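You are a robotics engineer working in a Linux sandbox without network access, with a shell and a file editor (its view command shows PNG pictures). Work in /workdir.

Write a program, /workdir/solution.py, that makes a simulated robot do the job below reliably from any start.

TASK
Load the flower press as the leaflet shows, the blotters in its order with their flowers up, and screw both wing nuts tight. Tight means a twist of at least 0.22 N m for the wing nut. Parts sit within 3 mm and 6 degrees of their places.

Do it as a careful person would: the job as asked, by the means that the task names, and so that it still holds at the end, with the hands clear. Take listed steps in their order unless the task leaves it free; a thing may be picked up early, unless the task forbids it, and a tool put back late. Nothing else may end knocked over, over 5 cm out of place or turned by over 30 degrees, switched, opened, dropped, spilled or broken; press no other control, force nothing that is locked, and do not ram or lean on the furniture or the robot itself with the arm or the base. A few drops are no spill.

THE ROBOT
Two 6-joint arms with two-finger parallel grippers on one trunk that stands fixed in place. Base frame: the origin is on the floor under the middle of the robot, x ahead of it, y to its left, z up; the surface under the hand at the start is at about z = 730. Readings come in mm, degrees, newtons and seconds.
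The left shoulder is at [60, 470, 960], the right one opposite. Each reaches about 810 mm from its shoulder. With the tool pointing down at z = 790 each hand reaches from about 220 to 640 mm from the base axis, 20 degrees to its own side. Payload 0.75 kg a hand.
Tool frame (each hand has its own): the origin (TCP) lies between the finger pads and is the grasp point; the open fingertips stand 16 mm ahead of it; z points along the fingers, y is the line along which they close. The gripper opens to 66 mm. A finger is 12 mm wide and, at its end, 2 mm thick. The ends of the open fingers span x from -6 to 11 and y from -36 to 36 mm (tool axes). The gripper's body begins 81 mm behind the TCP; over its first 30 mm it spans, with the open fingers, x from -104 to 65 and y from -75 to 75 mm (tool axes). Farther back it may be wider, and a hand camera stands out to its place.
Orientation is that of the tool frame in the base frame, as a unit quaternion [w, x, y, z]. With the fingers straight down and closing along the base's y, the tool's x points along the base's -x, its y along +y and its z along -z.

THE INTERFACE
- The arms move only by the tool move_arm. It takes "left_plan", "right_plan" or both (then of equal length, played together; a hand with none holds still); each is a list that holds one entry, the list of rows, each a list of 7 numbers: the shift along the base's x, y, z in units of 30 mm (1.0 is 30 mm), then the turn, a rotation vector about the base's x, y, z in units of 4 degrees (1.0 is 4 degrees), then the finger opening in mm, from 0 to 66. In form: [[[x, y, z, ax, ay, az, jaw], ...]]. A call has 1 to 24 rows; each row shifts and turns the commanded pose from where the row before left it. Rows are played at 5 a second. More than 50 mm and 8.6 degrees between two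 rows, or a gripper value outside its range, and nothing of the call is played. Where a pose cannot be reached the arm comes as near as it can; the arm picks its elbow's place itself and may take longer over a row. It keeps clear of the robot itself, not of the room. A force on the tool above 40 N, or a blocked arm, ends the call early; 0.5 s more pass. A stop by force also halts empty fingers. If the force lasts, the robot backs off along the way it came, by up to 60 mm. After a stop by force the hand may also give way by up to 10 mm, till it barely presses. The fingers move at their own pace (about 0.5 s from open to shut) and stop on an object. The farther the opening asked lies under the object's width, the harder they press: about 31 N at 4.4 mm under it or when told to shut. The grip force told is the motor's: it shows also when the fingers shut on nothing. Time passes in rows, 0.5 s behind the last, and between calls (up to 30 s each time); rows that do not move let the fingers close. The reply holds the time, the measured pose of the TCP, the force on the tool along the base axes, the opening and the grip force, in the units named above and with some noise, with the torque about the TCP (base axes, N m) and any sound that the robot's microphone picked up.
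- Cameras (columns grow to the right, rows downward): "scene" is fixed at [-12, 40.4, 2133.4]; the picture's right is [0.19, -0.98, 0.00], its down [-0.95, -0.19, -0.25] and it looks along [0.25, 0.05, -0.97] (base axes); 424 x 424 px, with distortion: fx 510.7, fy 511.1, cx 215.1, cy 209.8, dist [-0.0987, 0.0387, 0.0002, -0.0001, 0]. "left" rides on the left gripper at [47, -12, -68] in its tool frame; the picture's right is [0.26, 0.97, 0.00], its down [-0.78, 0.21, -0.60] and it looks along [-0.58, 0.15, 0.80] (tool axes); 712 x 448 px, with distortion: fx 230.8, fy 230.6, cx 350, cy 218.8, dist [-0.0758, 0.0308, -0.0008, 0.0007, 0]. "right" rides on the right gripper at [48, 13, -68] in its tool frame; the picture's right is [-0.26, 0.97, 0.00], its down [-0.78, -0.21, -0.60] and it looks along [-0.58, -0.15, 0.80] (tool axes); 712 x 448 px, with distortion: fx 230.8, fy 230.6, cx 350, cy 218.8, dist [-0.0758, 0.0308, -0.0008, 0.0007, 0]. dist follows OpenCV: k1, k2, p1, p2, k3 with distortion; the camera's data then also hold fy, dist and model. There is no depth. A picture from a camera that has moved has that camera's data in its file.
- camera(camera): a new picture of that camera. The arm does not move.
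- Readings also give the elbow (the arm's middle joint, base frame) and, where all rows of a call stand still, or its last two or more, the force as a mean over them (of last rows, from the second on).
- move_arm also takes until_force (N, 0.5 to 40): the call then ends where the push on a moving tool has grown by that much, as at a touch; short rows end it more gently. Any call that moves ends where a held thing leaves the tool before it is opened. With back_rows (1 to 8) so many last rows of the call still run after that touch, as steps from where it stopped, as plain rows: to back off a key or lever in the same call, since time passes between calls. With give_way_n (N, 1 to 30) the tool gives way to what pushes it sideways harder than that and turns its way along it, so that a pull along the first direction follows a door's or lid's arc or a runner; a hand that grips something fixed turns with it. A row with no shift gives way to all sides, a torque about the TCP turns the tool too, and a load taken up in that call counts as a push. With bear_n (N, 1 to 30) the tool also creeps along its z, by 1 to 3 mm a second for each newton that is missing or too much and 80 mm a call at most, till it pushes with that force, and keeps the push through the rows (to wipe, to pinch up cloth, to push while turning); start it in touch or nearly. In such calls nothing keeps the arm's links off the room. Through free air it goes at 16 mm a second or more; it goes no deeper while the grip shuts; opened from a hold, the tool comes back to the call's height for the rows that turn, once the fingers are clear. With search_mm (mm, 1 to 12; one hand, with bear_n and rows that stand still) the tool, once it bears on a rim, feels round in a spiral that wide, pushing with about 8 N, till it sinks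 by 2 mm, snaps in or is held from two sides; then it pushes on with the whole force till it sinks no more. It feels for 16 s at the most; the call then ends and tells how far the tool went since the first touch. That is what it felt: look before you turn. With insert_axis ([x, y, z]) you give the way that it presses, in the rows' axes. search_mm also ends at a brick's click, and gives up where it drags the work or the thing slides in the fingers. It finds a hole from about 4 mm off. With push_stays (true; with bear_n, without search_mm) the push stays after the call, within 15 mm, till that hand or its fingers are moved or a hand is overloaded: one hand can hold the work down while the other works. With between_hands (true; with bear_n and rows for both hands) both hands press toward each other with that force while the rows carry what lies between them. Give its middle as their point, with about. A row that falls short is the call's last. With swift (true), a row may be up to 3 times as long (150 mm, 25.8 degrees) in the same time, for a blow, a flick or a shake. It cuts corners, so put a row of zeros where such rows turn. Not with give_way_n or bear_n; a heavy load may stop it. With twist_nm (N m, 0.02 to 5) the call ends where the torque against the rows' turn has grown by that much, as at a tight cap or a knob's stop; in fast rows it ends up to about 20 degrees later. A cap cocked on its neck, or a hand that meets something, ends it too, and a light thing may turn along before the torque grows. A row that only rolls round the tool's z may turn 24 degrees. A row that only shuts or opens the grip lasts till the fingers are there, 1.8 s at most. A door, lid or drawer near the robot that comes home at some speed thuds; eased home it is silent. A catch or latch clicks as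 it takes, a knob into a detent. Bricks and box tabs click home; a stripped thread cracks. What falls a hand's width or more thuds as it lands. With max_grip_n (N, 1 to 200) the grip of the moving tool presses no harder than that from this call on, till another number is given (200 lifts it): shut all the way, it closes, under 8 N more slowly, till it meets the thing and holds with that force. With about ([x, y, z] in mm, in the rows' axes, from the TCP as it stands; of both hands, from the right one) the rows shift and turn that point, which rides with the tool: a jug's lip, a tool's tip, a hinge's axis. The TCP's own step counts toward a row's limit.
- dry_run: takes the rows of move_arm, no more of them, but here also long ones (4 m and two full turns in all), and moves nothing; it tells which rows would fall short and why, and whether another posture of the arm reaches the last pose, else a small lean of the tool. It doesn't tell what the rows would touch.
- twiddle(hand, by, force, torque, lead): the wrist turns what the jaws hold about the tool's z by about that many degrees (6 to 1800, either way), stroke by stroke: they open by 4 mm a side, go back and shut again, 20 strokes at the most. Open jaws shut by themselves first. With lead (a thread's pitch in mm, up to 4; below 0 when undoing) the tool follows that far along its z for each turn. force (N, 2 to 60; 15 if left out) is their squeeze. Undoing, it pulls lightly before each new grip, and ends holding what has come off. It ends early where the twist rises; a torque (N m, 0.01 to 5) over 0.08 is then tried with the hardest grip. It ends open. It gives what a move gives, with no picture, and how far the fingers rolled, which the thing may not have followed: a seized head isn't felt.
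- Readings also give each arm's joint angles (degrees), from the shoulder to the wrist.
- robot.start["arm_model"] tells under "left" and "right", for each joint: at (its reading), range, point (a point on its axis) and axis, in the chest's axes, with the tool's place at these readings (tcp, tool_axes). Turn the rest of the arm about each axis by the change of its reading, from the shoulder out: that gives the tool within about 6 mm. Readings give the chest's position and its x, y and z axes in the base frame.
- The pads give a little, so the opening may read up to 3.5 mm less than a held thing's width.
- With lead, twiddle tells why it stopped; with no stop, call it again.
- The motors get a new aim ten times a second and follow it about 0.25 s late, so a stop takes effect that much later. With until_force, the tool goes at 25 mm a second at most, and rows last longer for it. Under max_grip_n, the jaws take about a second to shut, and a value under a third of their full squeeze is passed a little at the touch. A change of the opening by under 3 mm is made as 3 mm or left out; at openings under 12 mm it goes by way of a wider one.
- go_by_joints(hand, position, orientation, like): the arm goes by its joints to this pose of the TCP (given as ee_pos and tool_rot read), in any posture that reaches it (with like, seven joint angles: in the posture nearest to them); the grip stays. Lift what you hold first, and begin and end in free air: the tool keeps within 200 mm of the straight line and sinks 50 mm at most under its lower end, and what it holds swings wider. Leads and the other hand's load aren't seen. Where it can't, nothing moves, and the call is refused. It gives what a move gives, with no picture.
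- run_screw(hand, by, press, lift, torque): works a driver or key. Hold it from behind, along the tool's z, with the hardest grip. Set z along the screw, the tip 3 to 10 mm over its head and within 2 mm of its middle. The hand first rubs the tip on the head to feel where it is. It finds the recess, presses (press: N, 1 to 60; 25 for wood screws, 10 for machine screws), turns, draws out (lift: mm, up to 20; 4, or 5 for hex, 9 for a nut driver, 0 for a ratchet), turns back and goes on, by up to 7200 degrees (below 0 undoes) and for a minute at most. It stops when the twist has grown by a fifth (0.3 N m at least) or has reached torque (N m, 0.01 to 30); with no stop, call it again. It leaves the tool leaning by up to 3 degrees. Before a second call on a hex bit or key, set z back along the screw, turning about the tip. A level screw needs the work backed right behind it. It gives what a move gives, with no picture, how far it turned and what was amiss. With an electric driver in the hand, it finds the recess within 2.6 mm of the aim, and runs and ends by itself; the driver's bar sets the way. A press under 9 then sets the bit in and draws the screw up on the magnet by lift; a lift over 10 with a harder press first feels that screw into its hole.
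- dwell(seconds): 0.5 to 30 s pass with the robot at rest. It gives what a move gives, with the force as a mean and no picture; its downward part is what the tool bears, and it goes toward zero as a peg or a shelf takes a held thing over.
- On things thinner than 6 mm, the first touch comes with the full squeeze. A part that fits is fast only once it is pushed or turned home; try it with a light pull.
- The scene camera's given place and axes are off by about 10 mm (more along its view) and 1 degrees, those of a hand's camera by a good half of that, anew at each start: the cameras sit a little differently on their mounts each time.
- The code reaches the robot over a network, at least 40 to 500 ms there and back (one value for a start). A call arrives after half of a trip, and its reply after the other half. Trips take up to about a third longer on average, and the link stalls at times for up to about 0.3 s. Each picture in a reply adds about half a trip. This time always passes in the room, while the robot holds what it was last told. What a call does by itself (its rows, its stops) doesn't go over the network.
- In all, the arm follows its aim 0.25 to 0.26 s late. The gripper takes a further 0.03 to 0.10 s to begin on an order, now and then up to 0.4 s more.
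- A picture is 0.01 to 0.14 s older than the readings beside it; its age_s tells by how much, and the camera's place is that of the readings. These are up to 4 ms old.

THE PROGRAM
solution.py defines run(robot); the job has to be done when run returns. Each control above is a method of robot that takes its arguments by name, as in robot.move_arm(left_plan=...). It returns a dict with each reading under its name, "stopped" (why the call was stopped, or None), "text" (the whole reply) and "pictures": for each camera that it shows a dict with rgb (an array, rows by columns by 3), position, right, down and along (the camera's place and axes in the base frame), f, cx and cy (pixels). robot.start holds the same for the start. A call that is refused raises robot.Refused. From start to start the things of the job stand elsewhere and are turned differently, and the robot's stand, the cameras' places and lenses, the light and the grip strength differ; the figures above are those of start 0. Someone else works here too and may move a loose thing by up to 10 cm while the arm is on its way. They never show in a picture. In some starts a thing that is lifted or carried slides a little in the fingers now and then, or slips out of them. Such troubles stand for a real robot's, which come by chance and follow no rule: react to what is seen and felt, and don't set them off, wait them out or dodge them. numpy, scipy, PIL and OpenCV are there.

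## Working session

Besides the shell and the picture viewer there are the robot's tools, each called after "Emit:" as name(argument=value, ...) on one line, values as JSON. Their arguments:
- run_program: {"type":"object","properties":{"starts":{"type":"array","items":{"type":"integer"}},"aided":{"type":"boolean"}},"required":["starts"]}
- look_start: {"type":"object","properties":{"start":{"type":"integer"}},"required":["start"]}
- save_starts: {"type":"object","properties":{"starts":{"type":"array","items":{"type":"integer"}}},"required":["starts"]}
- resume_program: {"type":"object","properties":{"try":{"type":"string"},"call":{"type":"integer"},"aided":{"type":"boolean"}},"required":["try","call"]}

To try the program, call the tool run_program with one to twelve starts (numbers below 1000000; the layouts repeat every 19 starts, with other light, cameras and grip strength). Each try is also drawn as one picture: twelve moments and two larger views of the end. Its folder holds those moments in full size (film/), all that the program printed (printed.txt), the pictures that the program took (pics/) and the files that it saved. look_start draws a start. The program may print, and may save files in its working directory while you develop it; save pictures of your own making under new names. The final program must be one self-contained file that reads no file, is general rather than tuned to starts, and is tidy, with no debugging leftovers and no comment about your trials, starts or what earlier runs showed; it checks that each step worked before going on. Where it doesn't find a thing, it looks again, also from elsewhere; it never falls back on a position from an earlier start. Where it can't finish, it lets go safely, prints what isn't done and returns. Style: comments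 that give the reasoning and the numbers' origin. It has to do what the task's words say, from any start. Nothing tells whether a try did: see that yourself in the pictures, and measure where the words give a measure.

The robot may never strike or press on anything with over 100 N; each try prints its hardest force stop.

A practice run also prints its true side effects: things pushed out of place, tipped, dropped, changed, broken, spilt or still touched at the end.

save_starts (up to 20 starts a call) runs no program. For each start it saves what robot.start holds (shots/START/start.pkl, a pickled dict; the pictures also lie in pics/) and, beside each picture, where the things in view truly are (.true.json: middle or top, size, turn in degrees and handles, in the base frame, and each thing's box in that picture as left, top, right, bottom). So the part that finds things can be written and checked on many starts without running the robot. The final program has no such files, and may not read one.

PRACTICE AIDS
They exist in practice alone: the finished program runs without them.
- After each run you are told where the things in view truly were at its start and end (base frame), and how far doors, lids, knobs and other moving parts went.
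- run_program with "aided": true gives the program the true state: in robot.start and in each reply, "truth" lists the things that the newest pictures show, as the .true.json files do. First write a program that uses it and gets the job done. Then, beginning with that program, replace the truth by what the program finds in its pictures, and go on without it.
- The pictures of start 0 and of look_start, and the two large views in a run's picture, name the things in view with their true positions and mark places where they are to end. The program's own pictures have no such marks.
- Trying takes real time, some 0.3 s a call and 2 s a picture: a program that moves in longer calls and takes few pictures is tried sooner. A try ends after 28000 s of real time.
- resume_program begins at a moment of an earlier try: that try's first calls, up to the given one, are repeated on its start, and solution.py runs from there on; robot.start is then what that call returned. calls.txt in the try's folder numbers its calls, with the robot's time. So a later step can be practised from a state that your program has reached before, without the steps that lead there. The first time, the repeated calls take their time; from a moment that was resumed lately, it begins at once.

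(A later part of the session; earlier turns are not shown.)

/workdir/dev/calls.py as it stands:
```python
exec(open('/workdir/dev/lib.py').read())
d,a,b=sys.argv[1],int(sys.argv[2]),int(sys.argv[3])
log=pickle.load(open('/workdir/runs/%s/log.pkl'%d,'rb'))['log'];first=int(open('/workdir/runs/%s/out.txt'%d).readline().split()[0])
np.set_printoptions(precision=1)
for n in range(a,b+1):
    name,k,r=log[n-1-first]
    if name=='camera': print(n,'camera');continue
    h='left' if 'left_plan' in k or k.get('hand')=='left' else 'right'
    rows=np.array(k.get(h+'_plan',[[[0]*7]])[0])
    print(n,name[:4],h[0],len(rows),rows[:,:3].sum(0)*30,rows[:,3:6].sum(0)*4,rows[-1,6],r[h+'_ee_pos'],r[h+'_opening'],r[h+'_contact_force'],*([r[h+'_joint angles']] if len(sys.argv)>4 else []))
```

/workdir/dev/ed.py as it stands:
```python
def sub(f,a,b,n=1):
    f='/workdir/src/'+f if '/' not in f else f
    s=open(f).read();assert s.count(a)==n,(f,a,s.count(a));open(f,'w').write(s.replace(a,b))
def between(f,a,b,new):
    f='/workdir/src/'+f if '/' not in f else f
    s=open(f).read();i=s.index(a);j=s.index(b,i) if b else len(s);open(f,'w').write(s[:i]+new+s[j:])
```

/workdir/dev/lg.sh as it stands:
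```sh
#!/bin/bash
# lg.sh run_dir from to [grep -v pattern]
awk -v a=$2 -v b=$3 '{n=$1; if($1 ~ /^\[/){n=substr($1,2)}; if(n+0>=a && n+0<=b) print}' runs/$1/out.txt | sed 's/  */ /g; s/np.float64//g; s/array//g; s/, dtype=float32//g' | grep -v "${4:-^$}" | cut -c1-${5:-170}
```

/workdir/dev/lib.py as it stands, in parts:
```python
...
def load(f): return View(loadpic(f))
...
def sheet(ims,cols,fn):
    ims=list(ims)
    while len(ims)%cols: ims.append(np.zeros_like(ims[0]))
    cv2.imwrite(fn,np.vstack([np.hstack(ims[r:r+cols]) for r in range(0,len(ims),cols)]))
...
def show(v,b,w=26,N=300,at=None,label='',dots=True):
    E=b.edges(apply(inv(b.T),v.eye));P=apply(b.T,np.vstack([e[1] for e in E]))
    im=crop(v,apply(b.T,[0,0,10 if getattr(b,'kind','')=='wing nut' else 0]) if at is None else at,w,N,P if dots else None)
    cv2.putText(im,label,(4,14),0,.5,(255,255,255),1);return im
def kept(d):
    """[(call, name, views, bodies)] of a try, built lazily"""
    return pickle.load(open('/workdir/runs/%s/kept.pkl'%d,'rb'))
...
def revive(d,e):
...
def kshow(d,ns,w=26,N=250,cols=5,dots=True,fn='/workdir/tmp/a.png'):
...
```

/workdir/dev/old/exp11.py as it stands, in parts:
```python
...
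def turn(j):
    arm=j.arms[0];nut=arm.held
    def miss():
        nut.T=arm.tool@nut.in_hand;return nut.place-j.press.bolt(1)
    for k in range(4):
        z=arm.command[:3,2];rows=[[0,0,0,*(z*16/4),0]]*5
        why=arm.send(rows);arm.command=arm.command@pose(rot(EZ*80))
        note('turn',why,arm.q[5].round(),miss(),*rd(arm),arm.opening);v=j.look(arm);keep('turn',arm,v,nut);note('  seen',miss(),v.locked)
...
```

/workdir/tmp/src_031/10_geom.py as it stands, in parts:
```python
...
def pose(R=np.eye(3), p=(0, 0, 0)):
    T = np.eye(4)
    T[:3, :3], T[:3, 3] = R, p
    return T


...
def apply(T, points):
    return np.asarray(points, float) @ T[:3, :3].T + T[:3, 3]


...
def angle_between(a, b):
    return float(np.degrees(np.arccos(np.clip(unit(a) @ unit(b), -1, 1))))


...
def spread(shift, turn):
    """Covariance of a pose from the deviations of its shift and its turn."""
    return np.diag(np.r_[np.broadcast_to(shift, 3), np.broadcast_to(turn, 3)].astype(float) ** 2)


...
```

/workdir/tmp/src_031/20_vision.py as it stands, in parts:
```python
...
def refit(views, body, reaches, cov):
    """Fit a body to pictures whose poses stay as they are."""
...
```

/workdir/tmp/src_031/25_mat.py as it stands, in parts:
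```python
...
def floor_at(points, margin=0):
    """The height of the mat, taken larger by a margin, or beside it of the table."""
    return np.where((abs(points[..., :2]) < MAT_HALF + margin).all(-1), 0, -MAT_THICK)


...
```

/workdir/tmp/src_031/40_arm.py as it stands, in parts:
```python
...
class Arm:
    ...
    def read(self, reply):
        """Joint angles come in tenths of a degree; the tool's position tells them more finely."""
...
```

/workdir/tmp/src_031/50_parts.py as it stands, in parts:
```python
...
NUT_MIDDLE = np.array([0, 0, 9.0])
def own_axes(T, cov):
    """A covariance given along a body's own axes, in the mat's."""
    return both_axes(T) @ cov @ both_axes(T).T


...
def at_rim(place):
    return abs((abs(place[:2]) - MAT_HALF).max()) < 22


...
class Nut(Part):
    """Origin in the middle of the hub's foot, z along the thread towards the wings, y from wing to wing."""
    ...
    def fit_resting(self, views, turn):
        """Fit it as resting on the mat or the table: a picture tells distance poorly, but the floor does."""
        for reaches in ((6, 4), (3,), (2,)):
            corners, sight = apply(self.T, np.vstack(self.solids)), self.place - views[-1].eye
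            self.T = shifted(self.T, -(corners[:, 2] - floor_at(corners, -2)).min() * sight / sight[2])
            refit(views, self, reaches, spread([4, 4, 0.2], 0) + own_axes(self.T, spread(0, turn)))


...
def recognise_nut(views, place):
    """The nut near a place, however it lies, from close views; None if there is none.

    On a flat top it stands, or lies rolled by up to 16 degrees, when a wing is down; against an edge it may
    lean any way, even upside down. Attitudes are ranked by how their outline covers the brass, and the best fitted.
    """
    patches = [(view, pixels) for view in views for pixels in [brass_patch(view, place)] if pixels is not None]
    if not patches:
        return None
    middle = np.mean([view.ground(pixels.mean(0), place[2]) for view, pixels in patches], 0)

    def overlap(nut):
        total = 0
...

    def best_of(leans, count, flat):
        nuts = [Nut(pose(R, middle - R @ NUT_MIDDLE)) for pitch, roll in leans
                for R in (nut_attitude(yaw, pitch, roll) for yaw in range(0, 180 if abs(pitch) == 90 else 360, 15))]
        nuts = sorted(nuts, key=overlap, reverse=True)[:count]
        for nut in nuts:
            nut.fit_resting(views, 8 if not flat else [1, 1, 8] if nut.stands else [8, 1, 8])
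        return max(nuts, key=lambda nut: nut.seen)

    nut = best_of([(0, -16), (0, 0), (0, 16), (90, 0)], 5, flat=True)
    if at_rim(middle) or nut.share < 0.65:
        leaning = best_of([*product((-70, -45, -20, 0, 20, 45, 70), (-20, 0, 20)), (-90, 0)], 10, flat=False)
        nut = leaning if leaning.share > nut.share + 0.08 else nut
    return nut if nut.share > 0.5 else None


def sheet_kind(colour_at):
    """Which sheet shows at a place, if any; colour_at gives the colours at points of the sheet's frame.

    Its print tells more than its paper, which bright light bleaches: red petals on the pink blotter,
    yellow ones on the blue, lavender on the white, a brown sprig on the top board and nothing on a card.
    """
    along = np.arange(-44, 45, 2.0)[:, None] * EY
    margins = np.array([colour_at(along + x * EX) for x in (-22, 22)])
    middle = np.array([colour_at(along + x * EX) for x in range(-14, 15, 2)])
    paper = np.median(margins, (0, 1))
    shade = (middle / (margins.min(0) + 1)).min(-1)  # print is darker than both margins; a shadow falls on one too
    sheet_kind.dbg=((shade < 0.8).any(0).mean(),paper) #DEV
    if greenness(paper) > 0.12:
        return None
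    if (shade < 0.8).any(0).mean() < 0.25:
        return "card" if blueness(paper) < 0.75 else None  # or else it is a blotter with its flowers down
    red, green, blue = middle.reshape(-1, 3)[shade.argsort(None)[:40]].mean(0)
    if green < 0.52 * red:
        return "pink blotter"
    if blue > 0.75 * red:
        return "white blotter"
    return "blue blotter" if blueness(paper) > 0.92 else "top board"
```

Emit:
run_program(starts=[88,106,102,97,100,103])

```text
start 88: the program ran to its end; ended at 1476 s after 962 calls; force stops 0; side effects: none; picture: runs/033_start88/film.png
truly, at the start (base frame, mm): corrugated card middle [306.0, 310.0, 751.0], turned -90.0 degrees; white blotter middle [389.0, -250.0, 751.0], turned -90.0 degrees; corrugated card middle [472.0, 310.0, 751.0], turned -90.0 degrees; pink blotter middle [555.0, -250.0, 751.0], turned -90.0 degrees; corrugated card middle [306.0, -250.0, 751.0], turned -90.0 degrees; blue blotter middle [389.0, 310.0, 751.0], turned -90.0 degrees; corrugated card middle [555.0, 310.0, 751.0], turned -90.0 degrees; press top board middle [472.0, -250.0, 755.0], turned -90.0 degrees; washer middle [325.0, 145.0, 748.0], turned -90.0 degrees; washer middle [325.0, -85.0, 748.0], turned -90.0 degrees; wing nut middle [366.0, -104.0, 746.0], turned 70.0 degrees; wing nut middle [598.0, 12.0, 746.0], turned 91.0 degrees; press base middle [450.0, 30.0, 774.0], turned -90.0 degrees; green craft board middle [430.0, 30.0, 739.0], turned -90.0 degrees
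truly, at the end (base frame, mm): corrugated card middle [450.0, 32.0, 774.0], turned -90.0 degrees; white blotter middle [451.0, 30.0, 763.0], turned -90.0 degrees; corrugated card middle [449.0, 32.0, 759.0], turned -90.0 degrees; pink blotter middle [450.0, 31.0, 770.0], turned -90.0 degrees; corrugated card middle [451.0, 32.0, 781.0], turned -90.0 degrees; blue blotter middle [450.0, 33.0, 778.0], turned -90.0 degrees; corrugated card middle [451.0, 31.0, 766.0], turned -90.0 degrees; press top board middle [450.0, 32.0, 789.0], turned -90.0 degrees; washer middle [450.0, 107.0, 797.0], turned -39.0 degrees; washer middle [450.0, -44.0, 797.0], turned -158.0 degrees; wing nut middle [450.0, 108.0, 808.0], turned -14.0 degrees; wing nut middle [450.0, -44.0, 808.0], turned 80.0 degrees; teal painting shirt middle [522.0, -729.0, 762.0], its own corners (two of the hem, then the upper outer ends) [[601.0, -725.0, 731.0], [529.0, -733.0, 731.0], [473.0, -631.0, 731.0], [577.0, -806.0, 731.0]], the middle of its top edge [438.0, -707.0, 735.0], 20% lying open
734 TROUBLE (mild) hub missed 2.9 / 791 TROUBLE (mild) hub missed 0.0 / 962 END t=1476 cpu=132

start 106: the program ran to its end; ended at 1465 s after 1004 calls; force stops 0; side effects: none; picture: runs/033_start106/film.png
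truly, at the start (base frame, mm): corrugated card middle [355.0, 360.0, 751.0], turned -90.0 degrees; white blotter middle [439.0, -200.0, 751.0], turned -90.0 degrees; corrugated card middle [521.0, 360.0, 751.0], turned -90.0 degrees; pink blotter middle [605.0, -200.0, 751.0], turned -90.0 degrees; corrugated card middle [356.0, -200.0, 751.0], turned -90.0 degrees; blue blotter middle [438.0, 360.0, 751.0], turned -90.0 degrees; corrugated card middle [604.0, 360.0, 751.0], turned -90.0 degrees; press top board middle [522.0, -200.0, 755.0], turned -90.0 degrees; washer middle [375.0, 195.0, 748.0], turned -90.0 degrees; washer middle [375.0, -35.0, 748.0], turned -90.0 degrees; wing nut middle [621.0, 50.0, 746.0], turned 21.0 degrees; wing nut middle [584.0, 190.0, 746.0], turned -43.0 degrees; press base middle [500.0, 80.0, 774.0], turned -90.0 degrees; green craft board middle [480.0, 80.0, 739.0], turned -90.0 degrees; flower press leaflet middle [777.0, 111.0, 863.0], turned -94.0 degrees
truly, at the end (base frame, mm): corrugated card middle [499.0, 78.0, 781.0], turned -90.0 degrees; white blotter middle [499.0, 80.0, 763.0], turned -90.0 degrees; corrugated card middle [497.0, 80.0, 759.0], turned -90.0 degrees; pink blotter middle [498.0, 78.0, 770.0], turned -90.0 degrees; corrugated card middle [498.0, 78.0, 774.0], turned -90.0 degrees; blue blotter middle [497.0, 78.0, 778.0], turned -90.0 degrees; corrugated card middle [499.0, 80.0, 766.0], turned -90.0 degrees; press top board middle [497.0, 80.0, 789.0], turned -91.0 degrees; washer middle [498.0, 155.0, 797.0], turned -36.0 degrees; washer middle [498.0, 3.0, 797.0], turned -127.0 degrees; wing nut middle [499.0, 155.0, 808.0], turned 171.0 degrees; wing nut middle [498.0, 3.0, 808.0], turned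 167.0 degrees; teal painting shirt middle [572.0, -679.0, 762.0], its own corners (two of the hem, then the upper outer ends) [[651.0, -674.0, 731.0], [579.0, -683.0, 731.0], [523.0, -581.0, 731.0], [627.0, -756.0, 731.0]], the middle of its top edge [488.0, -657.0, 735.0], 20% lying open
1004 END t=1465 cpu=152

start 102: the program ran to its end; ended at 1637 s after 1096 calls; force stops 0; side effects: none; picture: runs/033_start102/film.png
truly, at the start (base frame, mm): corrugated card middle [305.0, 310.0, 751.0], turned -90.0 degrees; white blotter middle [389.0, -250.0, 751.0], turned -90.0 degrees; corrugated card middle [471.0, 310.0, 751.0], turned -90.0 degrees; pink blotter middle [555.0, -250.0, 751.0], turned -90.0 degrees; corrugated card middle [306.0, -250.0, 751.0], turned -90.0 degrees; blue blotter middle [388.0, 310.0, 751.0], turned -90.0 degrees; corrugated card middle [554.0, 310.0, 751.0], turned -90.0 degrees; press top board middle [472.0, -250.0, 755.0], turned -90.0 degrees; washer middle [325.0, 145.0, 748.0], turned -90.0 degrees; washer middle [325.0, -85.0, 748.0], turned -90.0 degrees; wing nut middle [256.0, 14.0, 738.0], turned 119.0 degrees; wing nut middle [385.0, 188.0, 746.0], turned 66.0 degrees; press base middle [450.0, 30.0, 774.0], turned -90.0 degrees; green craft board middle [430.0, 30.0, 739.0], turned -90.0 degrees
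truly, at the end (base frame, mm): corrugated card middle [447.0, 28.0, 774.0], turned -91.0 degrees; white blotter middle [448.0, 28.0, 763.0], turned -91.0 degrees; corrugated card middle [448.0, 28.0, 759.0], turned -91.0 degrees; pink blotter middle [448.0, 28.0, 770.0], turned -91.0 degrees; corrugated card middle [447.0, 27.0, 781.0], turned -91.0 degrees; blue blotter middle [447.0, 29.0, 778.0], turned -90.0 degrees; corrugated card middle [447.0, 28.0, 766.0], turned -91.0 degrees; press top board middle [448.0, 28.0, 789.0], turned -90.0 degrees; washer middle [447.0, 104.0, 797.0], turned -45.0 degrees; washer middle [446.0, -47.0, 797.0], turned -131.0 degrees; wing nut middle [447.0, -47.0, 808.0], turned 69.0 degrees; wing nut middle [447.0, 105.0, 808.0], turned -22.0 degrees; teal painting shirt middle [522.0, -729.0, 762.0], its own corners (two of the hem, then the upper outer ends) [[601.0, -724.0, 731.0], [529.0, -733.0, 731.0], [473.0, -631.0, 731.0], [577.0, -806.0, 731.0]], the middle of its top edge [438.0, -707.0, 735.0], 20% lying open
194 TROUBLE the left arm was stopped: stopped in row 4 (left hand): th / 240 TROUBLE the card isn't in the fingers as it was / 527 TROUBLE the wing nut isn't where it was / 835 TROUBLE (mild) hub missed 3.0 / 1096 END t=1637 cpu=140

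start 97: the program ran to its end; ended at 1154 s after 718 calls; force stops 0; side effects: none; picture: runs/033_start97/film.png
truly, at the start (base frame, mm): corrugated card middle [305.0, 310.0, 751.0], turned -90.0 degrees; white blotter middle [389.0, -250.0, 751.0], turned -90.0 degrees; corrugated card middle [471.0, 310.0, 751.0], turned -90.0 degrees; pink blotter middle [555.0, -250.0, 751.0], turned -90.0 degrees; corrugated card middle [306.0, -250.0, 751.0], turned -90.0 degrees; blue blotter middle [388.0, 310.0, 751.0], turned -90.0 degrees; corrugated card middle [554.0, 310.0, 751.0], turned -90.0 degrees; press top board middle [472.0, -250.0, 755.0], turned -90.0 degrees; washer middle [325.0, 145.0, 748.0], turned -90.0 degrees; washer middle [325.0, -85.0, 748.0], turned -90.0 degrees; wing nut middle [567.0, 19.0, 746.0], turned 57.0 degrees; wing nut middle [578.0, -62.0, 746.0], turned -165.0 degrees; press base middle [450.0, 30.0, 774.0], turned -90.0 degrees; green craft board middle [430.0, 30.0, 739.0], turned -90.0 degrees
truly, at the end (base frame, mm): corrugated card middle [451.0, 27.0, 781.0], turned -92.0 degrees; white blotter middle [451.0, 26.0, 763.0], turned -92.0 degrees; corrugated card middle [451.0, 27.0, 759.0], turned -92.0 degrees; pink blotter middle [451.0, 26.0, 770.0], turned -92.0 degrees; corrugated card middle [451.0, 26.0, 773.0], turned -92.0 degrees; blue blotter middle [451.0, 27.0, 777.0], turned -92.0 degrees; corrugated card middle [451.0, 27.0, 766.0], turned -92.0 degrees; press top board middle [449.0, 26.0, 789.0], turned -92.0 degrees; washer middle [452.0, 103.0, 796.0], turned -42.0 degrees; washer middle [447.0, -49.0, 796.0], turned -136.0 degrees; wing nut middle [352.0, -44.0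, 745.0], turned -41.0 degrees; wing nut middle [447.0, -49.0, 813.0], turned -25.0 degrees; teal painting shirt middle [522.0, -729.0, 762.0], its own corners (two of the hem, then the upper outer ends) [[601.0, -724.0, 731.0], [529.0, -733.0, 731.0], [473.0, -631.0, 731.0], [577.0, -806.0, 731.0]], the middle of its top edge [438.0, -707.0, 735.0], 20% lying open
406 TROUBLE the wing nut isn't where it was / 536 TROUBLE the wing nut isn't where it was / 571 TROUBLE the wing nut isn't where it was / 608 TROUBLE the wing nut isn't where it was / 643 TROUBLE the wing nut isn't where it was / 678 TROUBLE the wing nut isn't where it was / 715 TROUBLE the wing nut isn't where it was / Stopped because the wing nut isn't where it was. Not done: setting on  / 718 END t=1154 cpu=178

start 100: the program ran to its end; ended at 1347 s after 942 calls; force stops 0; side effects: none; picture: runs/033_start100/film.png
truly, at the start (base frame, mm): corrugated card middle [306.0, 310.0, 751.0], turned -90.0 degrees; white blotter middle [389.0, -250.0, 751.0], turned -90.0 degrees; corrugated card middle [472.0, 310.0, 751.0], turned -90.0 degrees; pink blotter middle [555.0, -250.0, 751.0], turned -90.0 degrees; corrugated card middle [306.0, -250.0, 751.0], turned -90.0 degrees; blue blotter middle [389.0, 310.0, 751.0], turned -90.0 degrees; corrugated card middle [555.0, 310.0, 751.0], turned -90.0 degrees; press top board middle [472.0, -250.0, 755.0], turned -90.0 degrees; washer middle [325.0, 145.0, 748.0], turned -90.0 degrees; washer middle [325.0, -85.0, 748.0], turned -90.0 degrees; wing nut middle [563.0, -25.0, 746.0], turned -77.0 degrees; wing nut middle [592.0, -107.0, 746.0], turned 38.0 degrees; press base middle [450.0, 30.0, 774.0], turned -90.0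 degrees; green craft board middle [430.0, 30.0, 739.0], turned -90.0 degrees; flower press leaflet middle [761.0, 50.0, 863.0], turned -80.0 degrees
truly, at the end (base frame, mm): corrugated card middle [447.0, 29.0, 781.0], turned -90.0 degrees; white blotter middle [446.0, 29.0, 763.0], turned -90.0 degrees; corrugated card middle [445.0, 31.0, 759.0], turned -90.0 degrees; pink blotter middle [447.0, 30.0, 770.0], turned -90.0 degrees; corrugated card middle [446.0, 30.0, 774.0], turned -90.0 degrees; blue blotter middle [446.0, 30.0, 778.0], turned -90.0 degrees; corrugated card middle [446.0, 31.0, 766.0], turned -90.0 degrees; press top board middle [446.0, 30.0, 789.0], turned -90.0 degrees; washer middle [446.0, 106.0, 797.0], turned -41.0 degrees; washer middle [446.0, -46.0, 797.0], turned -135.0 degrees; wing nut middle [446.0, -46.0, 808.0], turned -132.0 degrees; wing nut middle [446.0, 106.0, 808.0], turned -33.0 degrees; teal painting shirt middle [522.0, -729.0, 762.0], its own corners (two of the hem, then the upper outer ends) [[601.0, -725.0, 731.0], [529.0, -733.0, 731.0], [473.0, -631.0, 731.0], [577.0, -806.0, 731.0]], the middle of its top edge [438.0, -707.0, 735.0], 20% lying open
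942 END t=1346 cpu=121

start 103: the program ran to its end; ended at 1693 s after 1027 calls; force stops 0; side effects: none; picture: runs/033_start103/film.png
truly, at the start (base frame, mm): corrugated card middle [306.0, 310.0, 751.0], turned -90.0 degrees; white blotter middle [389.0, -250.0, 751.0], turned -90.0 degrees; corrugated card middle [472.0, 310.0, 751.0], turned -90.0 degrees; pink blotter middle [554.0, -250.0, 751.0], turned -90.0 degrees; corrugated card middle [306.0, -250.0, 751.0], turned -90.0 degrees; blue blotter middle [389.0, 310.0, 751.0], turned -90.0 degrees; corrugated card middle [555.0, 310.0, 751.0], turned -90.0 degrees; press top board middle [472.0, -250.0, 755.0], turned -90.0 degrees; washer middle [325.0, 145.0, 748.0], turned -90.0 degrees; washer middle [325.0, -85.0, 748.0], turned -90.0 degrees; wing nut middle [287.0, 60.0, 746.0], turned 142.0 degrees; wing nut middle [538.0, -7.0, 746.0], turned -18.0 degrees; press base middle [450.0, 30.0, 774.0], turned -90.0 degrees; green craft board middle [430.0, 30.0, 739.0], turned -90.0 degrees
truly, at the end (base frame, mm): corrugated card middle [449.0, 29.0, 774.0], turned -90.0 degrees; white blotter middle [450.0, 28.0, 763.0], turned -90.0 degrees; corrugated card middle [448.0, 29.0, 759.0], turned -90.0 degrees; pink blotter middle [450.0, 29.0, 770.0], turned -90.0 degrees; corrugated card middle [450.0, 29.0, 781.0], turned -90.0 degrees; blue blotter middle [450.0, 29.0, 778.0], turned -90.0 degrees; corrugated card middle [450.0, 29.0, 766.0], turned -90.0 degrees; press top board middle [449.0, 28.0, 789.0], turned -90.0 degrees; washer middle [449.0, 104.0, 797.0], turned -38.0 degrees; washer middle [450.0, -47.0, 797.0], turned -124.0 degrees; wing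 nut middle [450.0, 104.0, 808.0], turned 167.0 degrees; wing nut middle [449.0, -48.0, 808.0], turned -98.0 degrees; teal painting shirt middle [522.0, -729.0, 762.0], its own corners (two of the hem, then the upper outer ends) [[601.0, -725.0, 731.0], [529.0, -733.0, 731.0], [473.0, -631.0, 731.0], [577.0, -806.0, 731.0]], the middle of its top edge [438.0, -707.0, 735.0], 20% lying open
1027 END t=1693 cpu=133
```

```bash
cd /workdir; dev/lg.sh 033_start102 183 290 'brass' 260; python3 - <<'E'
import pickle
D=pickle.load(open('runs/033_start102/log.pkl','rb'))
print(D['log'][193][2]['text'][:600])
E
python3 dev/calls.py 033_start102 190 197
```

```text
183 on top ['pink blotter'] ((0.6666666666666666), ([238.53, 166.9 , 161.34]))
183 ===== 5 load_sheet ('card', 4) t=260
183 take card left [-124.73 280.01 11.28] [ 0. 51.9 11.5] [ 0. 0. -1.] 18
187 part [-124.38 279.54 8.57] [ 0.07 -0.01] 110 112 True
189 part [-124.45 279.36 8.44] [ 0.06 -0. ] 105 112 True
192 part [-124.57 279.22 8.42] [ 0.06 -0. ] 102 112 True
192 at grip [-0.23 0.87 0.01 0. 0.02 0.01]
193 opening 51.0
 [194 move_arm] stopped in row 4 (left hand): the held thing left the tool; the commanded pose is now the measured one
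194 TROUBLE the left arm was stopped: stopped in row 4 (left hand): the held thing left the tool; the commanded pose is now the measured one
227 stock [20.08 0.64] [('ca', -125, -280, 11), ('ca', -123, 281, 11), ('bl', -41, 280, 10), ('to', 42, -280, 10), ('wa', -105, -115, 8), ('wa', -105, 115, 8)] [[-48.0, 158.0, 7.0], [-176.0, -9.0, -2.0], [240.0, 96.0, -2.0], [-240.0, 181.0, -2.0]]
227 take card left [-123.4 280.63 11.02] [ 0. 51.9 11.5] [ 0. 0. -1.] 18
231 part [-123.23 280.07 8.32] [ 0.06 -0.01] 111 112 True
233 part [-123.33 279.82 8.53] [ 0.06 -0. ] 104 112 True
235 part [-123.44 279.82 8.66] [ 0.05 -0. ] 103 112 True
235 at grip [ 0.65 -0.73 0.44 -0.04 -0.36 -0.04]
236 opening 51.3
238 held [-2.08 2.68 9.66 -4.54 9.21 -1.4 ] 0.38 3 100 True
240 held [-3.57 3.33 -0.81 -1. -0.06 -2.04] 0.28 3 103 True
240 TROUBLE the card isn't in the fingers as it was
243 held [-1.12 0.55 9.03 0.37 4.91 -0.29] 0.94 2 103 True
283 stock [20.05 0.59] [('ca', -125, -280, 12), ('ca', -121, 282, 11), ('bl', -42, 280, 10), ('to', 41, -280, 10), ('wa', -105, -115, 8), ('wa', -105, 115, 8)] [[-50.0, 157.0, 7.0], [-171.0, -23.0, -2.0]]
283 take card left [-120.78 281.57 11.28] [ 0. 51.9 11.5] [ 0. 0. -1.] 18
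287 part [-120.45 280.92 8.36] [ 0.07 -0.01] 110 112 True
289 part [-120.43 280.78 8.2 ] [ 0.07 -0. ] 102 112 True
time: 277.4
left_ee_pos: [303.6, 365.7, 781.7]
left_tool_rot: [0.023, 0.709, 0.705, 0.002]
left_contact_force: [0.1, 0.5, 0.1]
left_ft_torque: [0.0, -0.08, -0.03]
left_opening: 21.6
left_grip_force: 0.0
left_joint angles: [22.6, 10.4, 0.0, 141.0, 1.8, 26.2, -69.4]
left_elbow: [164.0, 426.9, 1243.9]
right_ee_pos: [388.3, -391.0, 950.8]
right_tool_rot: [-0.002, -0.706, 0.708, -0.003]
right_contact_force: [0.4, 0.8, 0.2]
right_ft_torque: [-0.08, 0.14, 0.02]
right_opening: 66.0
right_grip_force: 0.1
right_joint angles: [13.8, -0.1, 0.0, 111.5, -0.5, 68.8, -75.9]
right_elbow: [117.1, -456.0, 1260.0
190 move l 4 [  4.1  -1.1 -20.8] [ 0.4 -0.2  0.1] 66.0 [303.3, 367.5, 760.1] 66.0 [-0.9, 0.8, 1.1]
191 move l 1 [ 2.3 -1.4  1. ] [-0.1 -0.3  0.1] 66.0 [304.7, 366.5, 760.6] 66.0 [-3.4, 1.8, 1.3]
192 camera
193 move l 3 [-2.4  2.3  1. ] [0.1 0.3 0. ] 0.0 [303.9, 366.9, 760.6] 51.0 [0.0, 0.7, 0.1]
194 move l 9 [ -0.5  -4.5 108. ] [-1.6  0.1 -1. ] 0.0 [303.6, 365.7, 781.7] 21.6 [0.1, 0.5, 0.1]
195 move l 3 [ 3.4 -1.4  3.5] [-0.3 -0.8 -0. ] 0.0 [304.0, 366.5, 781.8] 0.0 [0.7, -1.0, -3.0]
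196 move l 3 [0.4 0.8 0.2] [ 0.2 -0.1 -0.1] 66.0 [304.6, 366.4, 782.2] 66.0 [2.3, -0.8, -1.8]
197 move l 5 [ 1.9 -3.5 30.1] [-0.8 -0.7 -0.3] 66.0 [304.9, 365.1, 810.3] 66.0 [0.3, -0.2, -3.2]
```

```bash
cd /workdir && dev/lg.sh 033_start97 385 612 'brass|held|hover|down|press \[' 220
```

```text
388 held [-0.36 0.22 0.96 -0.05 -1.76 -0.18] 0.94 1 31 True
403 nut? [-75. -72. 7.] (([-71.47, -67.62, 6.92]), ([ 1. , -0.04, 0.03]), '0.84')
403 move nut stand right 13 9.5 lean 48
406 part [-71.47 -67.06 6.92] [ 1. -0.04] 10 21 True
406 TROUBLE the wing nut isn't where it was
433 brass [7.71 7.08 2.43 2.09 1.01]
433 stock [20.3 -0.93] [] [[156.0, -90.0, 7.0], [-75.0, -73.0, 7.0], [240.0, -123.0, -2.0], [206.0, 110.0, -2.0], [-240.0, 182.0, -2.0]]
438 nut? [156. -90. 7.] (([ 148.91, -101.68, 6.99]), ([0.97, 0.23, 0.03]), '0.98')
438 move nut lay right 9 9.5 lean 26
442 part [ 148.23 -101.81 6.96] [0.97 0.23] 35 40 True
445 part [ 148.1 -102. 6.95] [0.97 0.23] 35 41 True
447 part [ 148.53 -101.85 6.96] [0.97 0.23] 27 40 True
447 at grip [-0.21 -1.23 -1.27 -1.32 -0.57 0.12]
448 opening 8.8
450 held [ 0.24 -0.07 -0.26 0.41 0.84 -0.3 ] 0.84 1 16 True
450 to 0 [ 35. -170. 6.98] [0.97 0.23 0.03] [32.99 60.23 53.41 17.76 84.45 15.68]
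453 held [ 0.02 0. 0.26 0.12 0.96 -0.09] 0.91 1 16 True
464 nut? [ 28. -176. 7.] (([ 37.77, -169.36, 7.16]), ([ 0.96, 0.26, -0.02]), '0.86')
464 move nut stand right 13 9.5 lean 46
467 part [ 37.4 -169.21 7.13] [0.96 0.26] 45 46 True
469 part [ 38.03 -169.44 6.98] [0.96 0.28] 45 51 True
479 part [ 38.72 -169.48 6.89] [0.96 0.28] 17 21 True
479 at grip [1.16 0.69 0.69 1.97 0.39 0.46]
480 opening 8.8
482 held [-1.31 0.81 -0.25 -0.59 -2.29 -0.03] 0.97 1 10 True
482 to 13 [ 35. -170. 1.22] [0.15 0.09 0.98] [ 28.94 39.02 104.55 78.6 25.11 103.22]
485 held [-0.03 -0.11 -0.01 0.07 0.34 0.01] 0.84 1 8 True
496 nut? [ 36. -169. 10.] (([ 34.2 , -171.24, 0.12]), ([-0.01, -0.02, 1. ]), '0.81')
499 part [ 34.03 -171.37 0.11] [-0.01 -0.02] 50 57 True
501 part [ 34.04 -171.57 0.2 ] [-0. -0.01] 57 62 True
503 part [ 34.05 -171.67 0.32] [ 0. -0.01] 64 64 True
503 at grip [ 0.61 1.07 -0.22 -0.12 0.22 0.03]
504 opening 34.5
506 held [-0.69 0.03 -0.34 1. 0.05 -0.54] 0.97 1 48 True
509 held [ 0.24 -0. -0.36 0.32 0.6 0.08] 0.76 3 48 True
509 press [19.82 -1.08] 0.2 69 69 True
511 held [-0.22 0. 0.18 0.27 -0.82 0.22] 0.93 1 48 True
518 held [-0.04 -0.06 0.05 0.4 0.09 0.2 ] 0.93 1 48 True
518 hover [0.79 0.76 3.85]
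520 held [ 0.33 -0.08 0. 0.14 1.43 0.09] 0.97 1 48 True
520 down [ 0.2 -0.3 -3.94]
523 held [-1.05 0.05 0.2 -0.56 -2.82 0.02] 0.93 1 48 True
523 pushed [-0.66 -0.34 -5.75]
526 held [ 1.03 -0.06 -3.77 2.93 1.15 0.37] 0.64 3 45 True
526 started [-3.48 -2.69 -6.65]
529 ===== 13 start_nut (2,) t=770
533 nut? [-75. -73. 7.] (([-71.37, -67.82, 6.95]), ([ 1. , -0.04, 0.01]), '0.75')
533 move nut stand right 21 9.5 lean 48
536 part [-71.92 -67.33 6.94] [ 1. -0.04] 8 21 True
536 TROUBLE the wing nut isn't where it was
563 brass [7.24 3.65 1.84 1.5 1.08]
563 stock [19.97 -3.15] [] [[-76.0, -72.0, 7.0], [240.0, -57.0, -2.0], [240.0, -138.0, -2.0], [240.0, 7.0, -2.0], [-240.0, 181.0, -2.0]]
568 nut? [-76. -72. 7.] (([-71.46, -67.75, 6.95]), ([ 1. , -0.05, 0.03]), '0.83')
568 move nut stand right 15 9.5 lean 48
571 part [-72.04 -67.35 6.94] [ 1. -0.06] 8 20 True
571 TROUBLE the wing nut isn't where it was
598 brass [6.72 3.29 2.42 2.37]
598 stock [19.96 -3.23] [] [[-77.0, -71.0, 7.0], [209.0, 128.0, -2.0], [240.0, -124.0, -2.0], [240.0, -55.0, -2.0]]
603 nut? [-77. -71. 7.] (([-71.4 , -67.88, 6.95]), ([ 1. , -0.05, 0.02]), '0.82')
603 move nut stand right 15 9.5 lean 48
606 part [-71.41 -67.07 6.95] [ 1. -0.05] 10 20 True
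608 part [-70.1 -64.12 6.77] [ 1. -0.05] 26 58 True
608 TROUBLE the wing nut isn't where it was
```

```bash
cd /workdir && python3 - <<'E'
exec(open('dev/lib.py').read())
kshow('033_start97',[403,406,536,571,603,606,608,526],w=34,N=300,cols=5)
E
```

```text
(no output)
```

View /workdir/tmp/a.png

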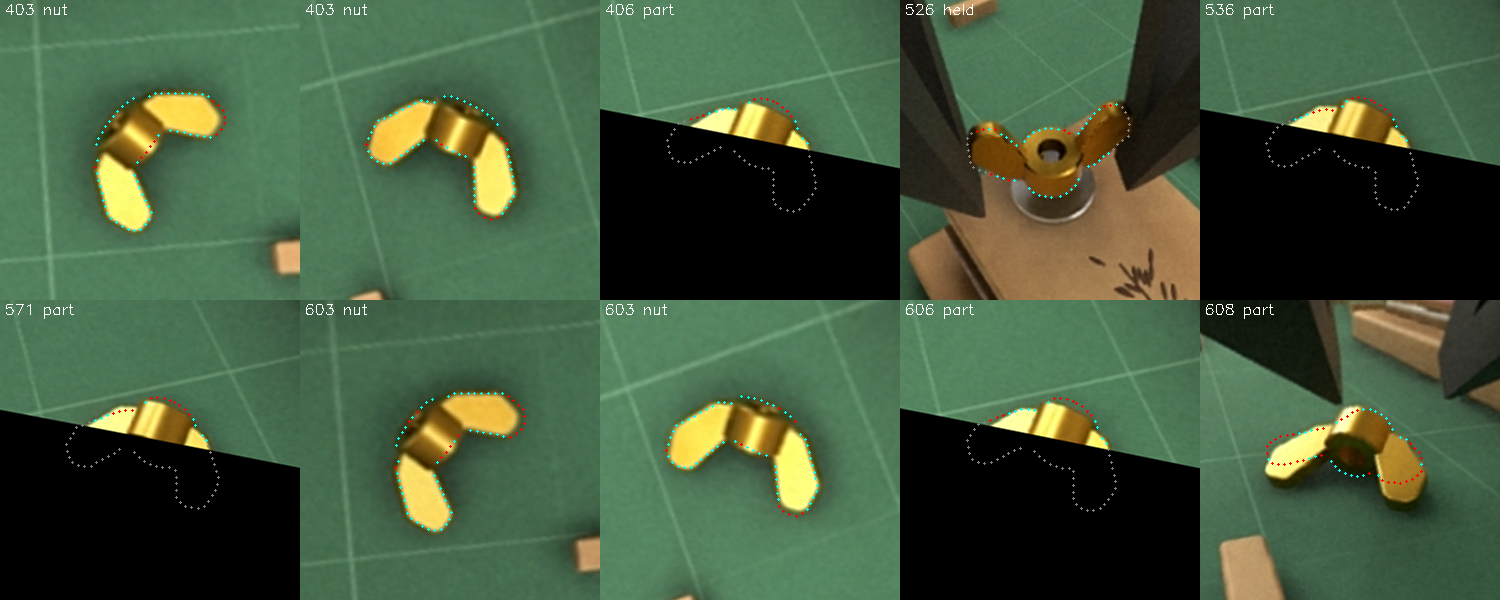

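```bash
cd /workdir && cat dev/nutcheck.py | head -40; cat dev/ed.py; cat > tmp/t.py <<'E'
exec(open('dev/lib.py').read())
import inspect
src=open('src/50_parts.py').read()
new=src.replace("[(0, -16), (0, 0), (0, 16), (90, 0)], 5,","[(0, -16), (0, 0), (0, 16), (-25, 0), (90, 0)], 6,").replace("[8, 1, 8])","[8, 3, 8])")
old_rec=recognise_nut
exec(new);new_rec=recognise_nut
for d in ['033_start97','033_start102','033_start88','033_start100','033_start103','033_start106']:
    for e in kept(d):
        if e[1]=='nut' and e[3]:
            vs,bs=revive(d,e);p=apply(bs[0].T,NUT_MIDDLE);p[2]=floor_at(p)+7
            n=new_rec(vs,p);o=bs[0];o.fit_resting(vs,0.01)
            print(d,e[0],'old',o.T[2,:3].round(2),'%.2f'%o.share,'new',n and (n.T[2,:3].round(2),'%.2f'%n.share))
E
python3 tmp/t.py
```

```text
exec(open('/workdir/dev/lib.py').read())
for d in sorted(os.listdir('runs')):
    if d[:3] < sys.argv[1] or not os.path.exists('runs/%s/kept.pkl'%d): continue
    for e in kept(d):
        if e[1]!='nut': continue
        vs,bs=revive(d,e)
        if not bs: continue
        t0=time.time();n=recognise_nut(vs,apply(bs[0].T,NUT_MIDDLE)+[3,3,0]);o=bs[0]
        if n is None: print(d,e[0],'NONE',o.place);continue
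        dz=angle_between(n.T[:3,2],o.T[:3,2]);dy=min(angle_between(s*n.T[:3,1],o.T[:3,1]) for s in (1,-1))
        if dz>5 or dy>5 or norm(n.place-o.place)>1.5 or n.share<.7: print(d,e[0],o.place,n.place,o.T[2,:3],n.T[2,:3],'%.2f %.1fs'%(n.share,time.time()-t0))
def sub(f,a,b,n=1):
    f='/workdir/src/'+f if '/' not in f else f
    s=open(f).read();assert s.count(a)==n,(f,a,s.count(a));open(f,'w').write(s.replace(a,b))
def between(f,a,b,new):
    f='/workdir/src/'+f if '/' not in f else f
    s=open(f).read();i=s.index(a);j=s.index(b,i) if b else len(s);open(f,'w').write(s[:i]+new+s[j:])
033_start97 371 old [ 0.95 -0.3   0.01] 0.87 new (array([ 0.95, -0.31,  0.01]), '0.86')
033_start97 403 old [ 1.   -0.04  0.03] 0.83 new (array([ 0.91,  0.05, -0.41]), '0.95')
033_start97 438 old [0.97 0.23 0.03] 0.98 new (array([0.97, 0.23, 0.03]), '0.98')
033_start97 464 old [ 0.96  0.26 -0.02] 0.87 new (array([ 0.91,  0.28, -0.31]), '0.92')
033_start97 496 old [-0.01 -0.02  1.  ] 0.81 new (array([-0.01, -0.01,  1.  ]), '0.83')
033_start97 533 old [ 1.   -0.04  0.01] 0.77 new (array([ 0.91,  0.03, -0.42]), '0.92')
033_start97 568 old [ 1.   -0.05  0.03] 0.84 new (array([ 0.91,  0.01, -0.42]), '0.93')
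033_start97 603 old [ 1.   -0.05  0.02] 0.81 new (array([ 0.91,  0.02, -0.42]), '0.95')
033_start97 640 old [ 1.   -0.01  0.04] 0.79 new (array([ 0.91,  0.02, -0.41]), '0.96')
033_start97 675 old [ 1.   -0.03  0.03] 0.85 new (array([ 0.91,  0.03, -0.42]), '0.93')
033_start97 710 old [ 1.   -0.09  0.03] 0.78 new (array([ 0.91,  0.02, -0.41]), '0.94')
033_start102 517 old [0.9  0.43 0.04] 0.79 new (array([0.9 , 0.42, 0.11]), '0.87')
033_start102 560 old [0.91 0.4  0.13] 0.97 new (array([0.91, 0.41, 0.11]), '0.95')
033_start102 594 old [0.01 0.01 1.  ] 0.82 new (array([0., 0., 1.]), '0.84')
033_start102 634 old [ 0.96 -0.29 -0.  ] 0.86 new (array([ 0.96, -0.29,  0.01]), '0.85')
033_start102 658 old [-0.01  0.01  1.  ] 0.89 new (array([-0.01,  0.01,  1.  ]), '0.90')
033_start88 417 old [ 0.96 -0.28 -0.03] 0.82 new (array([ 0.96, -0.28, -0.03]), '0.86')
033_start88 445 old [ 0.98  0.18 -0.03] 0.85 new (array([ 0.97,  0.25, -0.05]), '0.85')
033_start88 473 old [0.   0.03 1.  ] 0.84 new (array([0.  , 0.03, 1.  ]), '0.87')
033_start88 512 old [ 0.96 -0.28 -0.03] 0.90 new (array([ 0.96, -0.29, -0.03]), '0.91')
033_start88 538 old [0.   0.02 1.  ] 0.76 new (array([0.01, 0.02, 1.  ]), '0.80')
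033_start100 406 old [0.97 0.25 0.04] 0.88 new (array([0.96, 0.25, 0.08]), '0.91')
033_start100 437 old [-0.02 -0.01  1.  ] 0.91 new (array([-0.02, -0.01,  1.  ]), '0.90')
033_start100 475 old [ 0.96 -0.27 -0.04] 0.91 new (array([ 0.96, -0.27, -0.04]), '0.92')
033_start100 499 old [ 0.98 -0.2  -0.07] 0.89 new (array([ 0.96, -0.24, -0.12]), '0.89')
033_start100 534 old [0.01 0.   1.  ] 0.85 new (array([0.01, 0.01, 1.  ]), '0.85')
033_start103 419 old [0.96 0.27 0.01] 0.84 new (array([ 0.96,  0.27, -0.01]), '0.85')
033_start103 442 old [ 0.96  0.27 -0.02] 0.88 new (array([ 0.96,  0.26, -0.03]), '0.84')
033_start103 472 old [-0.01  0.01  1.  ] 0.89 new (array([-0.01,  0.01,  1.  ]), '0.89')
033_start103 520 old [ 0.95 -0.3  -0.02] 0.90 new (array([ 0.95, -0.3 , -0.05]), '0.92')
033_start103 544 old [ 0.02 -0.01  1.  ] 0.86 new (array([ 0.02, -0.  ,  1.  ]), '0.87')
033_start103 569 old [ 0.02 -0.02  1.  ] 0.74 new (array([ 0.01, -0.01,  1.  ]), '0.77')
033_start106 468 old [ 0.95 -0.31  0.01] 0.91 new (array([ 0.95, -0.3 , -0.01]), '0.88')
033_start106 499 old [ 0.97 -0.23 -0.  ] 0.88 new (array([ 0.92, -0.28, -0.27]), '0.90')
033_start106 525 old [0.06 0.   1.  ] 0.72 new (array([ 0.05, -0.  ,  1.  ]), '0.72')
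033_start106 565 old [ 0.98 -0.18 -0.01] 0.98 new (array([ 0.98, -0.18, -0.01]), '0.98')
033_start106 590 old [ 0.96 -0.29 -0.01] 0.87 new (array([ 0.96, -0.28, -0.03]), '0.87')
033_start106 615 old [ 0.01 -0.    1.  ] 0.84 new (array([ 0.01, -0.  ,  1.  ]), '0.83')
```

```bash
cd /workdir && cat > tmp/t.py <<'E'
exec(open('dev/lib.py').read())
src=open('src/50_parts.py').read()
new=src.replace("[(0, -16), (0, 0), (0, 16), (90, 0)], 5,","[(0, -16), (0, 0), (0, 16), (-25, 0), (90, 0)], 6,").replace("[8, 1, 8])","[8, 3, 8])")
exec(new);ims=[]
for d,n0,n1 in [('033_start97',464,479),('033_start106',499,512)]:
    K=kept(d);e=[e for e in K if e[0]==n0 and e[1]=='nut'][0]
    vs,bs=revive(d,e);p=apply(bs[0].T,NUT_MIDDLE);p[2]=7;n=recognise_nut(vs,p);o=bs[0]
    more=[revive(d,e)[0][0] for e in K if n0<e[0]<=n1 and e[1]=='part']
    for b in (o,n):
        ims+=[show(v,b,26,280,at=p) for v in (vs+more[:2])]
        refit(vs+more[:2],b,(4,3,2),spread(2,8));print(d,b.T[2,:3],b.place,b.share)
sheet(ims,4,'tmp/a.png')
E
python3 tmp/t.py
```

```text
033_start97 [ 0.96  0.28 -0.  ] [  37.8  -169.32    6.9 ] 0.8666666666666667
033_start97 [ 0.92  0.28 -0.28] [  38.04 -170.4    11.12] 0.6995515695067265
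033_start106 [ 0.96 -0.28 -0.01] [ -1.47 180.21   6.9 ] 0.8484848484848485
033_start106 [ 0.92 -0.31 -0.26] [ -1.21 181.51  10.78] 0.7244897959183674
```

View /workdir/tmp/a.png

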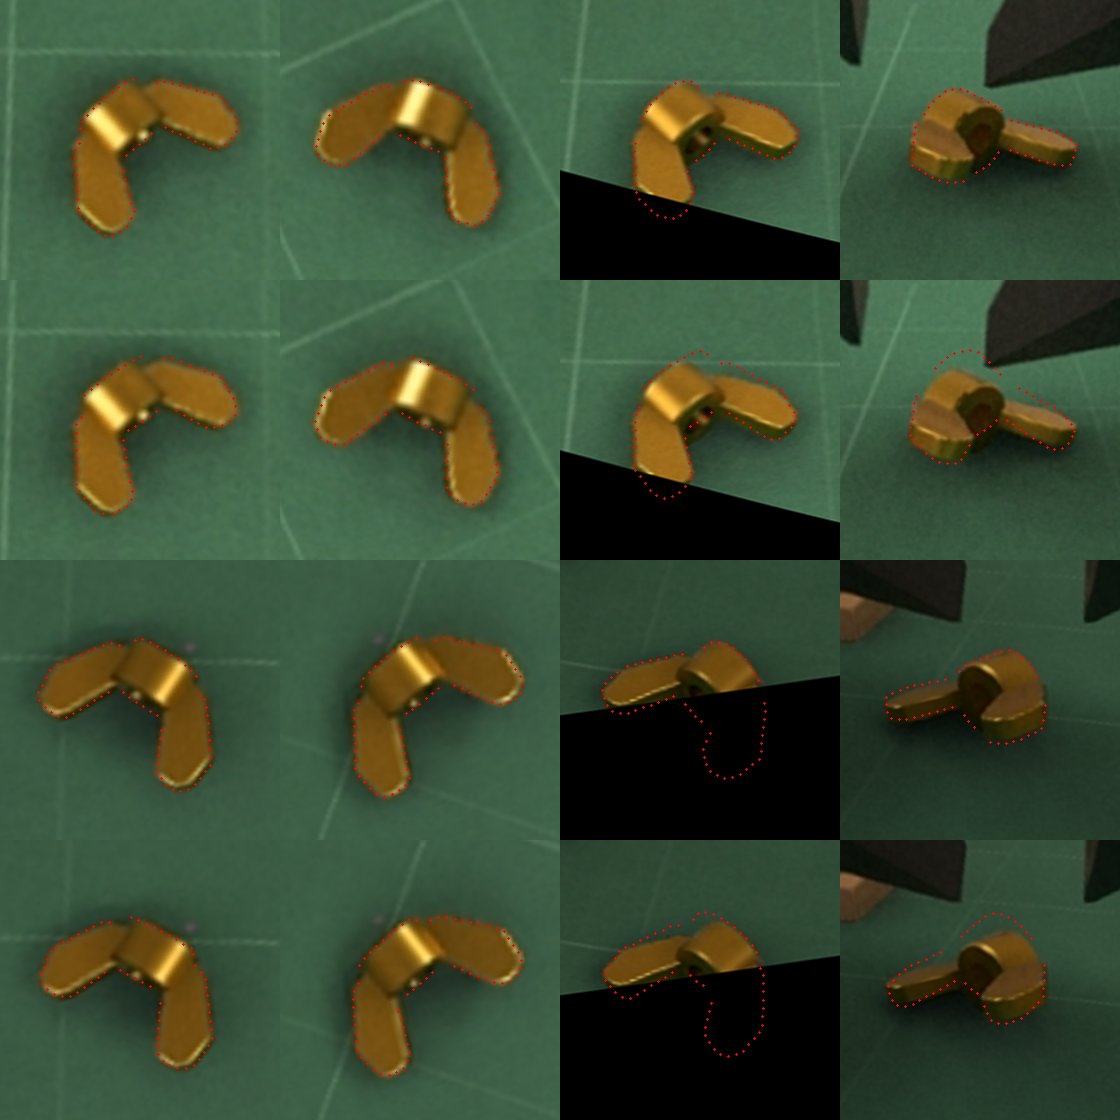

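```bash
cd /workdir && python3 - <<'E'
exec(open('dev/ed.py').read())
between('50_parts.py','    def best_of(leans, count, flat):','def sheet_kind','''    def best_of(leans, count, turn):
        nuts = [Nut(pose(R, middle - R @ NUT_MIDDLE)) for pitch, roll in leans
                for R in (nut_attitude(yaw, pitch, roll) for yaw in range(0, 180 if abs(pitch) == 90 else 360, 15))]
        nuts = sorted(nuts, key=overlap, reverse=True)[:count]
        for nut in nuts:
            nut.fit_resting(views, turn(nut))
        return max(nuts, key=lambda nut: nut.seen)

    # From above, a pitch looks much like a shift; so it is held to what can rest, where that is known.
    rolled = best_of([(0, -16), (0, 0), (0, 16)], 4, lambda nut: own_axes(nut.T, spread(0, [8, 1, 8])))
    level = best_of([(-25, 0), (90, 0)], 3, lambda nut: spread(0, [0.5, 0.5, 8]))
    nut = max(rolled, level, key=lambda nut: nut.seen)
    recognise_nut.dbg=(rolled.seen,level.seen) #DEV
    if at_rim(middle) or nut.share < 0.65:
        leans = [*product((-70, -45, -20, 0, 20, 45, 70), (-20, 0, 20)), (-90, 0)]
        leaning = best_of(leans, 10, lambda nut: spread(0, 8))
        nut = leaning if leaning.share > nut.share + 0.08 else nut
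    return nut if nut.share > 0.5 else None


''')
sub('50_parts.py',"spread([4, 4, 0.2], 0) + own_axes(self.T, spread(0, turn)))","spread([4, 4, 0.2], 0) + turn)")
sub('50_parts.py','''    On a flat top it stands, or lies rolled by up to 16 degrees, when a wing is down; against an edge it may
    lean any way, even upside down. Attitudes are ranked by how their outline covers the brass, and the best fitted.''',
'''    On a flat top it stands, lies rolled by up to 16 degrees with one wing down, or is tipped by 25 degrees
    with both down; against an edge it may lean any way, even upside down. Attitudes are ranked by how
    their outline covers the brass, and the best are fitted.''')
E
cat > tmp/t.py <<'E'
exec(open('dev/lib.py').read())
M=[]
for d in sorted(os.listdir('runs')):
    if d[:3] < '028' or not os.path.exists('runs/%s/kept.pkl'%d): continue
    for e in kept(d):
        if e[1]=='nut' and e[3]:
            vs,bs=revive(d,e);p=apply(bs[0].T,NUT_MIDDLE);p[2]=floor_at(p)+7
            n=recognise_nut(vs,p);o=bs[0];a,b=recognise_nut.dbg
            if n is None or angle_between(n.T[:3,2],o.T[:3,2])>6 or (abs(a-b)<8): print(d[4:],e[0],'old',o.T[2,:3].round(2),'new',n and (n.T[2,:3].round(2),'%.2f'%n.share),a,b)
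            M.append(1)
print(len(M))
E
python3 tmp/t.py
```

```text
start51 507 old [0.98 0.   0.2 ] new (array([ 1.  ,  0.06, -0.01]), '0.79') 99 81
start50 551 old [ 0.5  -0.58  0.64] new (array([ 0.33,  0.03, -0.94]), '0.90') 36 38
start50 586 old [ 0.49 -0.46  0.74] new (array([ 0.3 ,  0.03, -0.95]), '0.75') 25 30
start50 621 old [ 0.52 -0.59  0.62] new (array([ 0.34,  0.02, -0.94]), '0.85') 36 33
start50 783 old [ 0.58 -0.42  0.7 ] new (array([ 0.33,  0.01, -0.94]), '0.80') 45 36
start50 920 old [ 0.47 -0.59  0.65] new (array([ 0.32,  0.02, -0.95]), '0.83') 24 36
start72 746 old [ 0.99 -0.16 -0.01] new (array([ 0.91, -0.01, -0.42]), '0.95') 100 112
start72 777 old [0.98 0.22 0.01] new (array([ 0.9 , -0.01, -0.43]), '0.94') 91 112
start97 403 old [ 1.   -0.04  0.03] new (array([ 0.91,  0.  , -0.42]), '0.95') 109 119
start97 533 old [ 1.   -0.04  0.01] new (array([ 0.91,  0.  , -0.42]), '0.93') 97 116
start97 568 old [ 1.   -0.05  0.03] new (array([ 0.91,  0.  , -0.42]), '0.94') 109 118
start97 603 old [ 1.   -0.05  0.02] new (array([ 0.91,  0.  , -0.42]), '0.95') 107 119
start97 640 old [ 1.   -0.01  0.04] new (array([ 0.91,  0.  , -0.42]), '0.96') 103 120
start97 675 old [ 1.   -0.03  0.03] new (array([ 0.91,  0.  , -0.42]), '0.94') 109 117
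start97 710 old [ 1.   -0.09  0.03] new (array([ 0.91,  0.  , -0.42]), '0.95') 107 119
102
```

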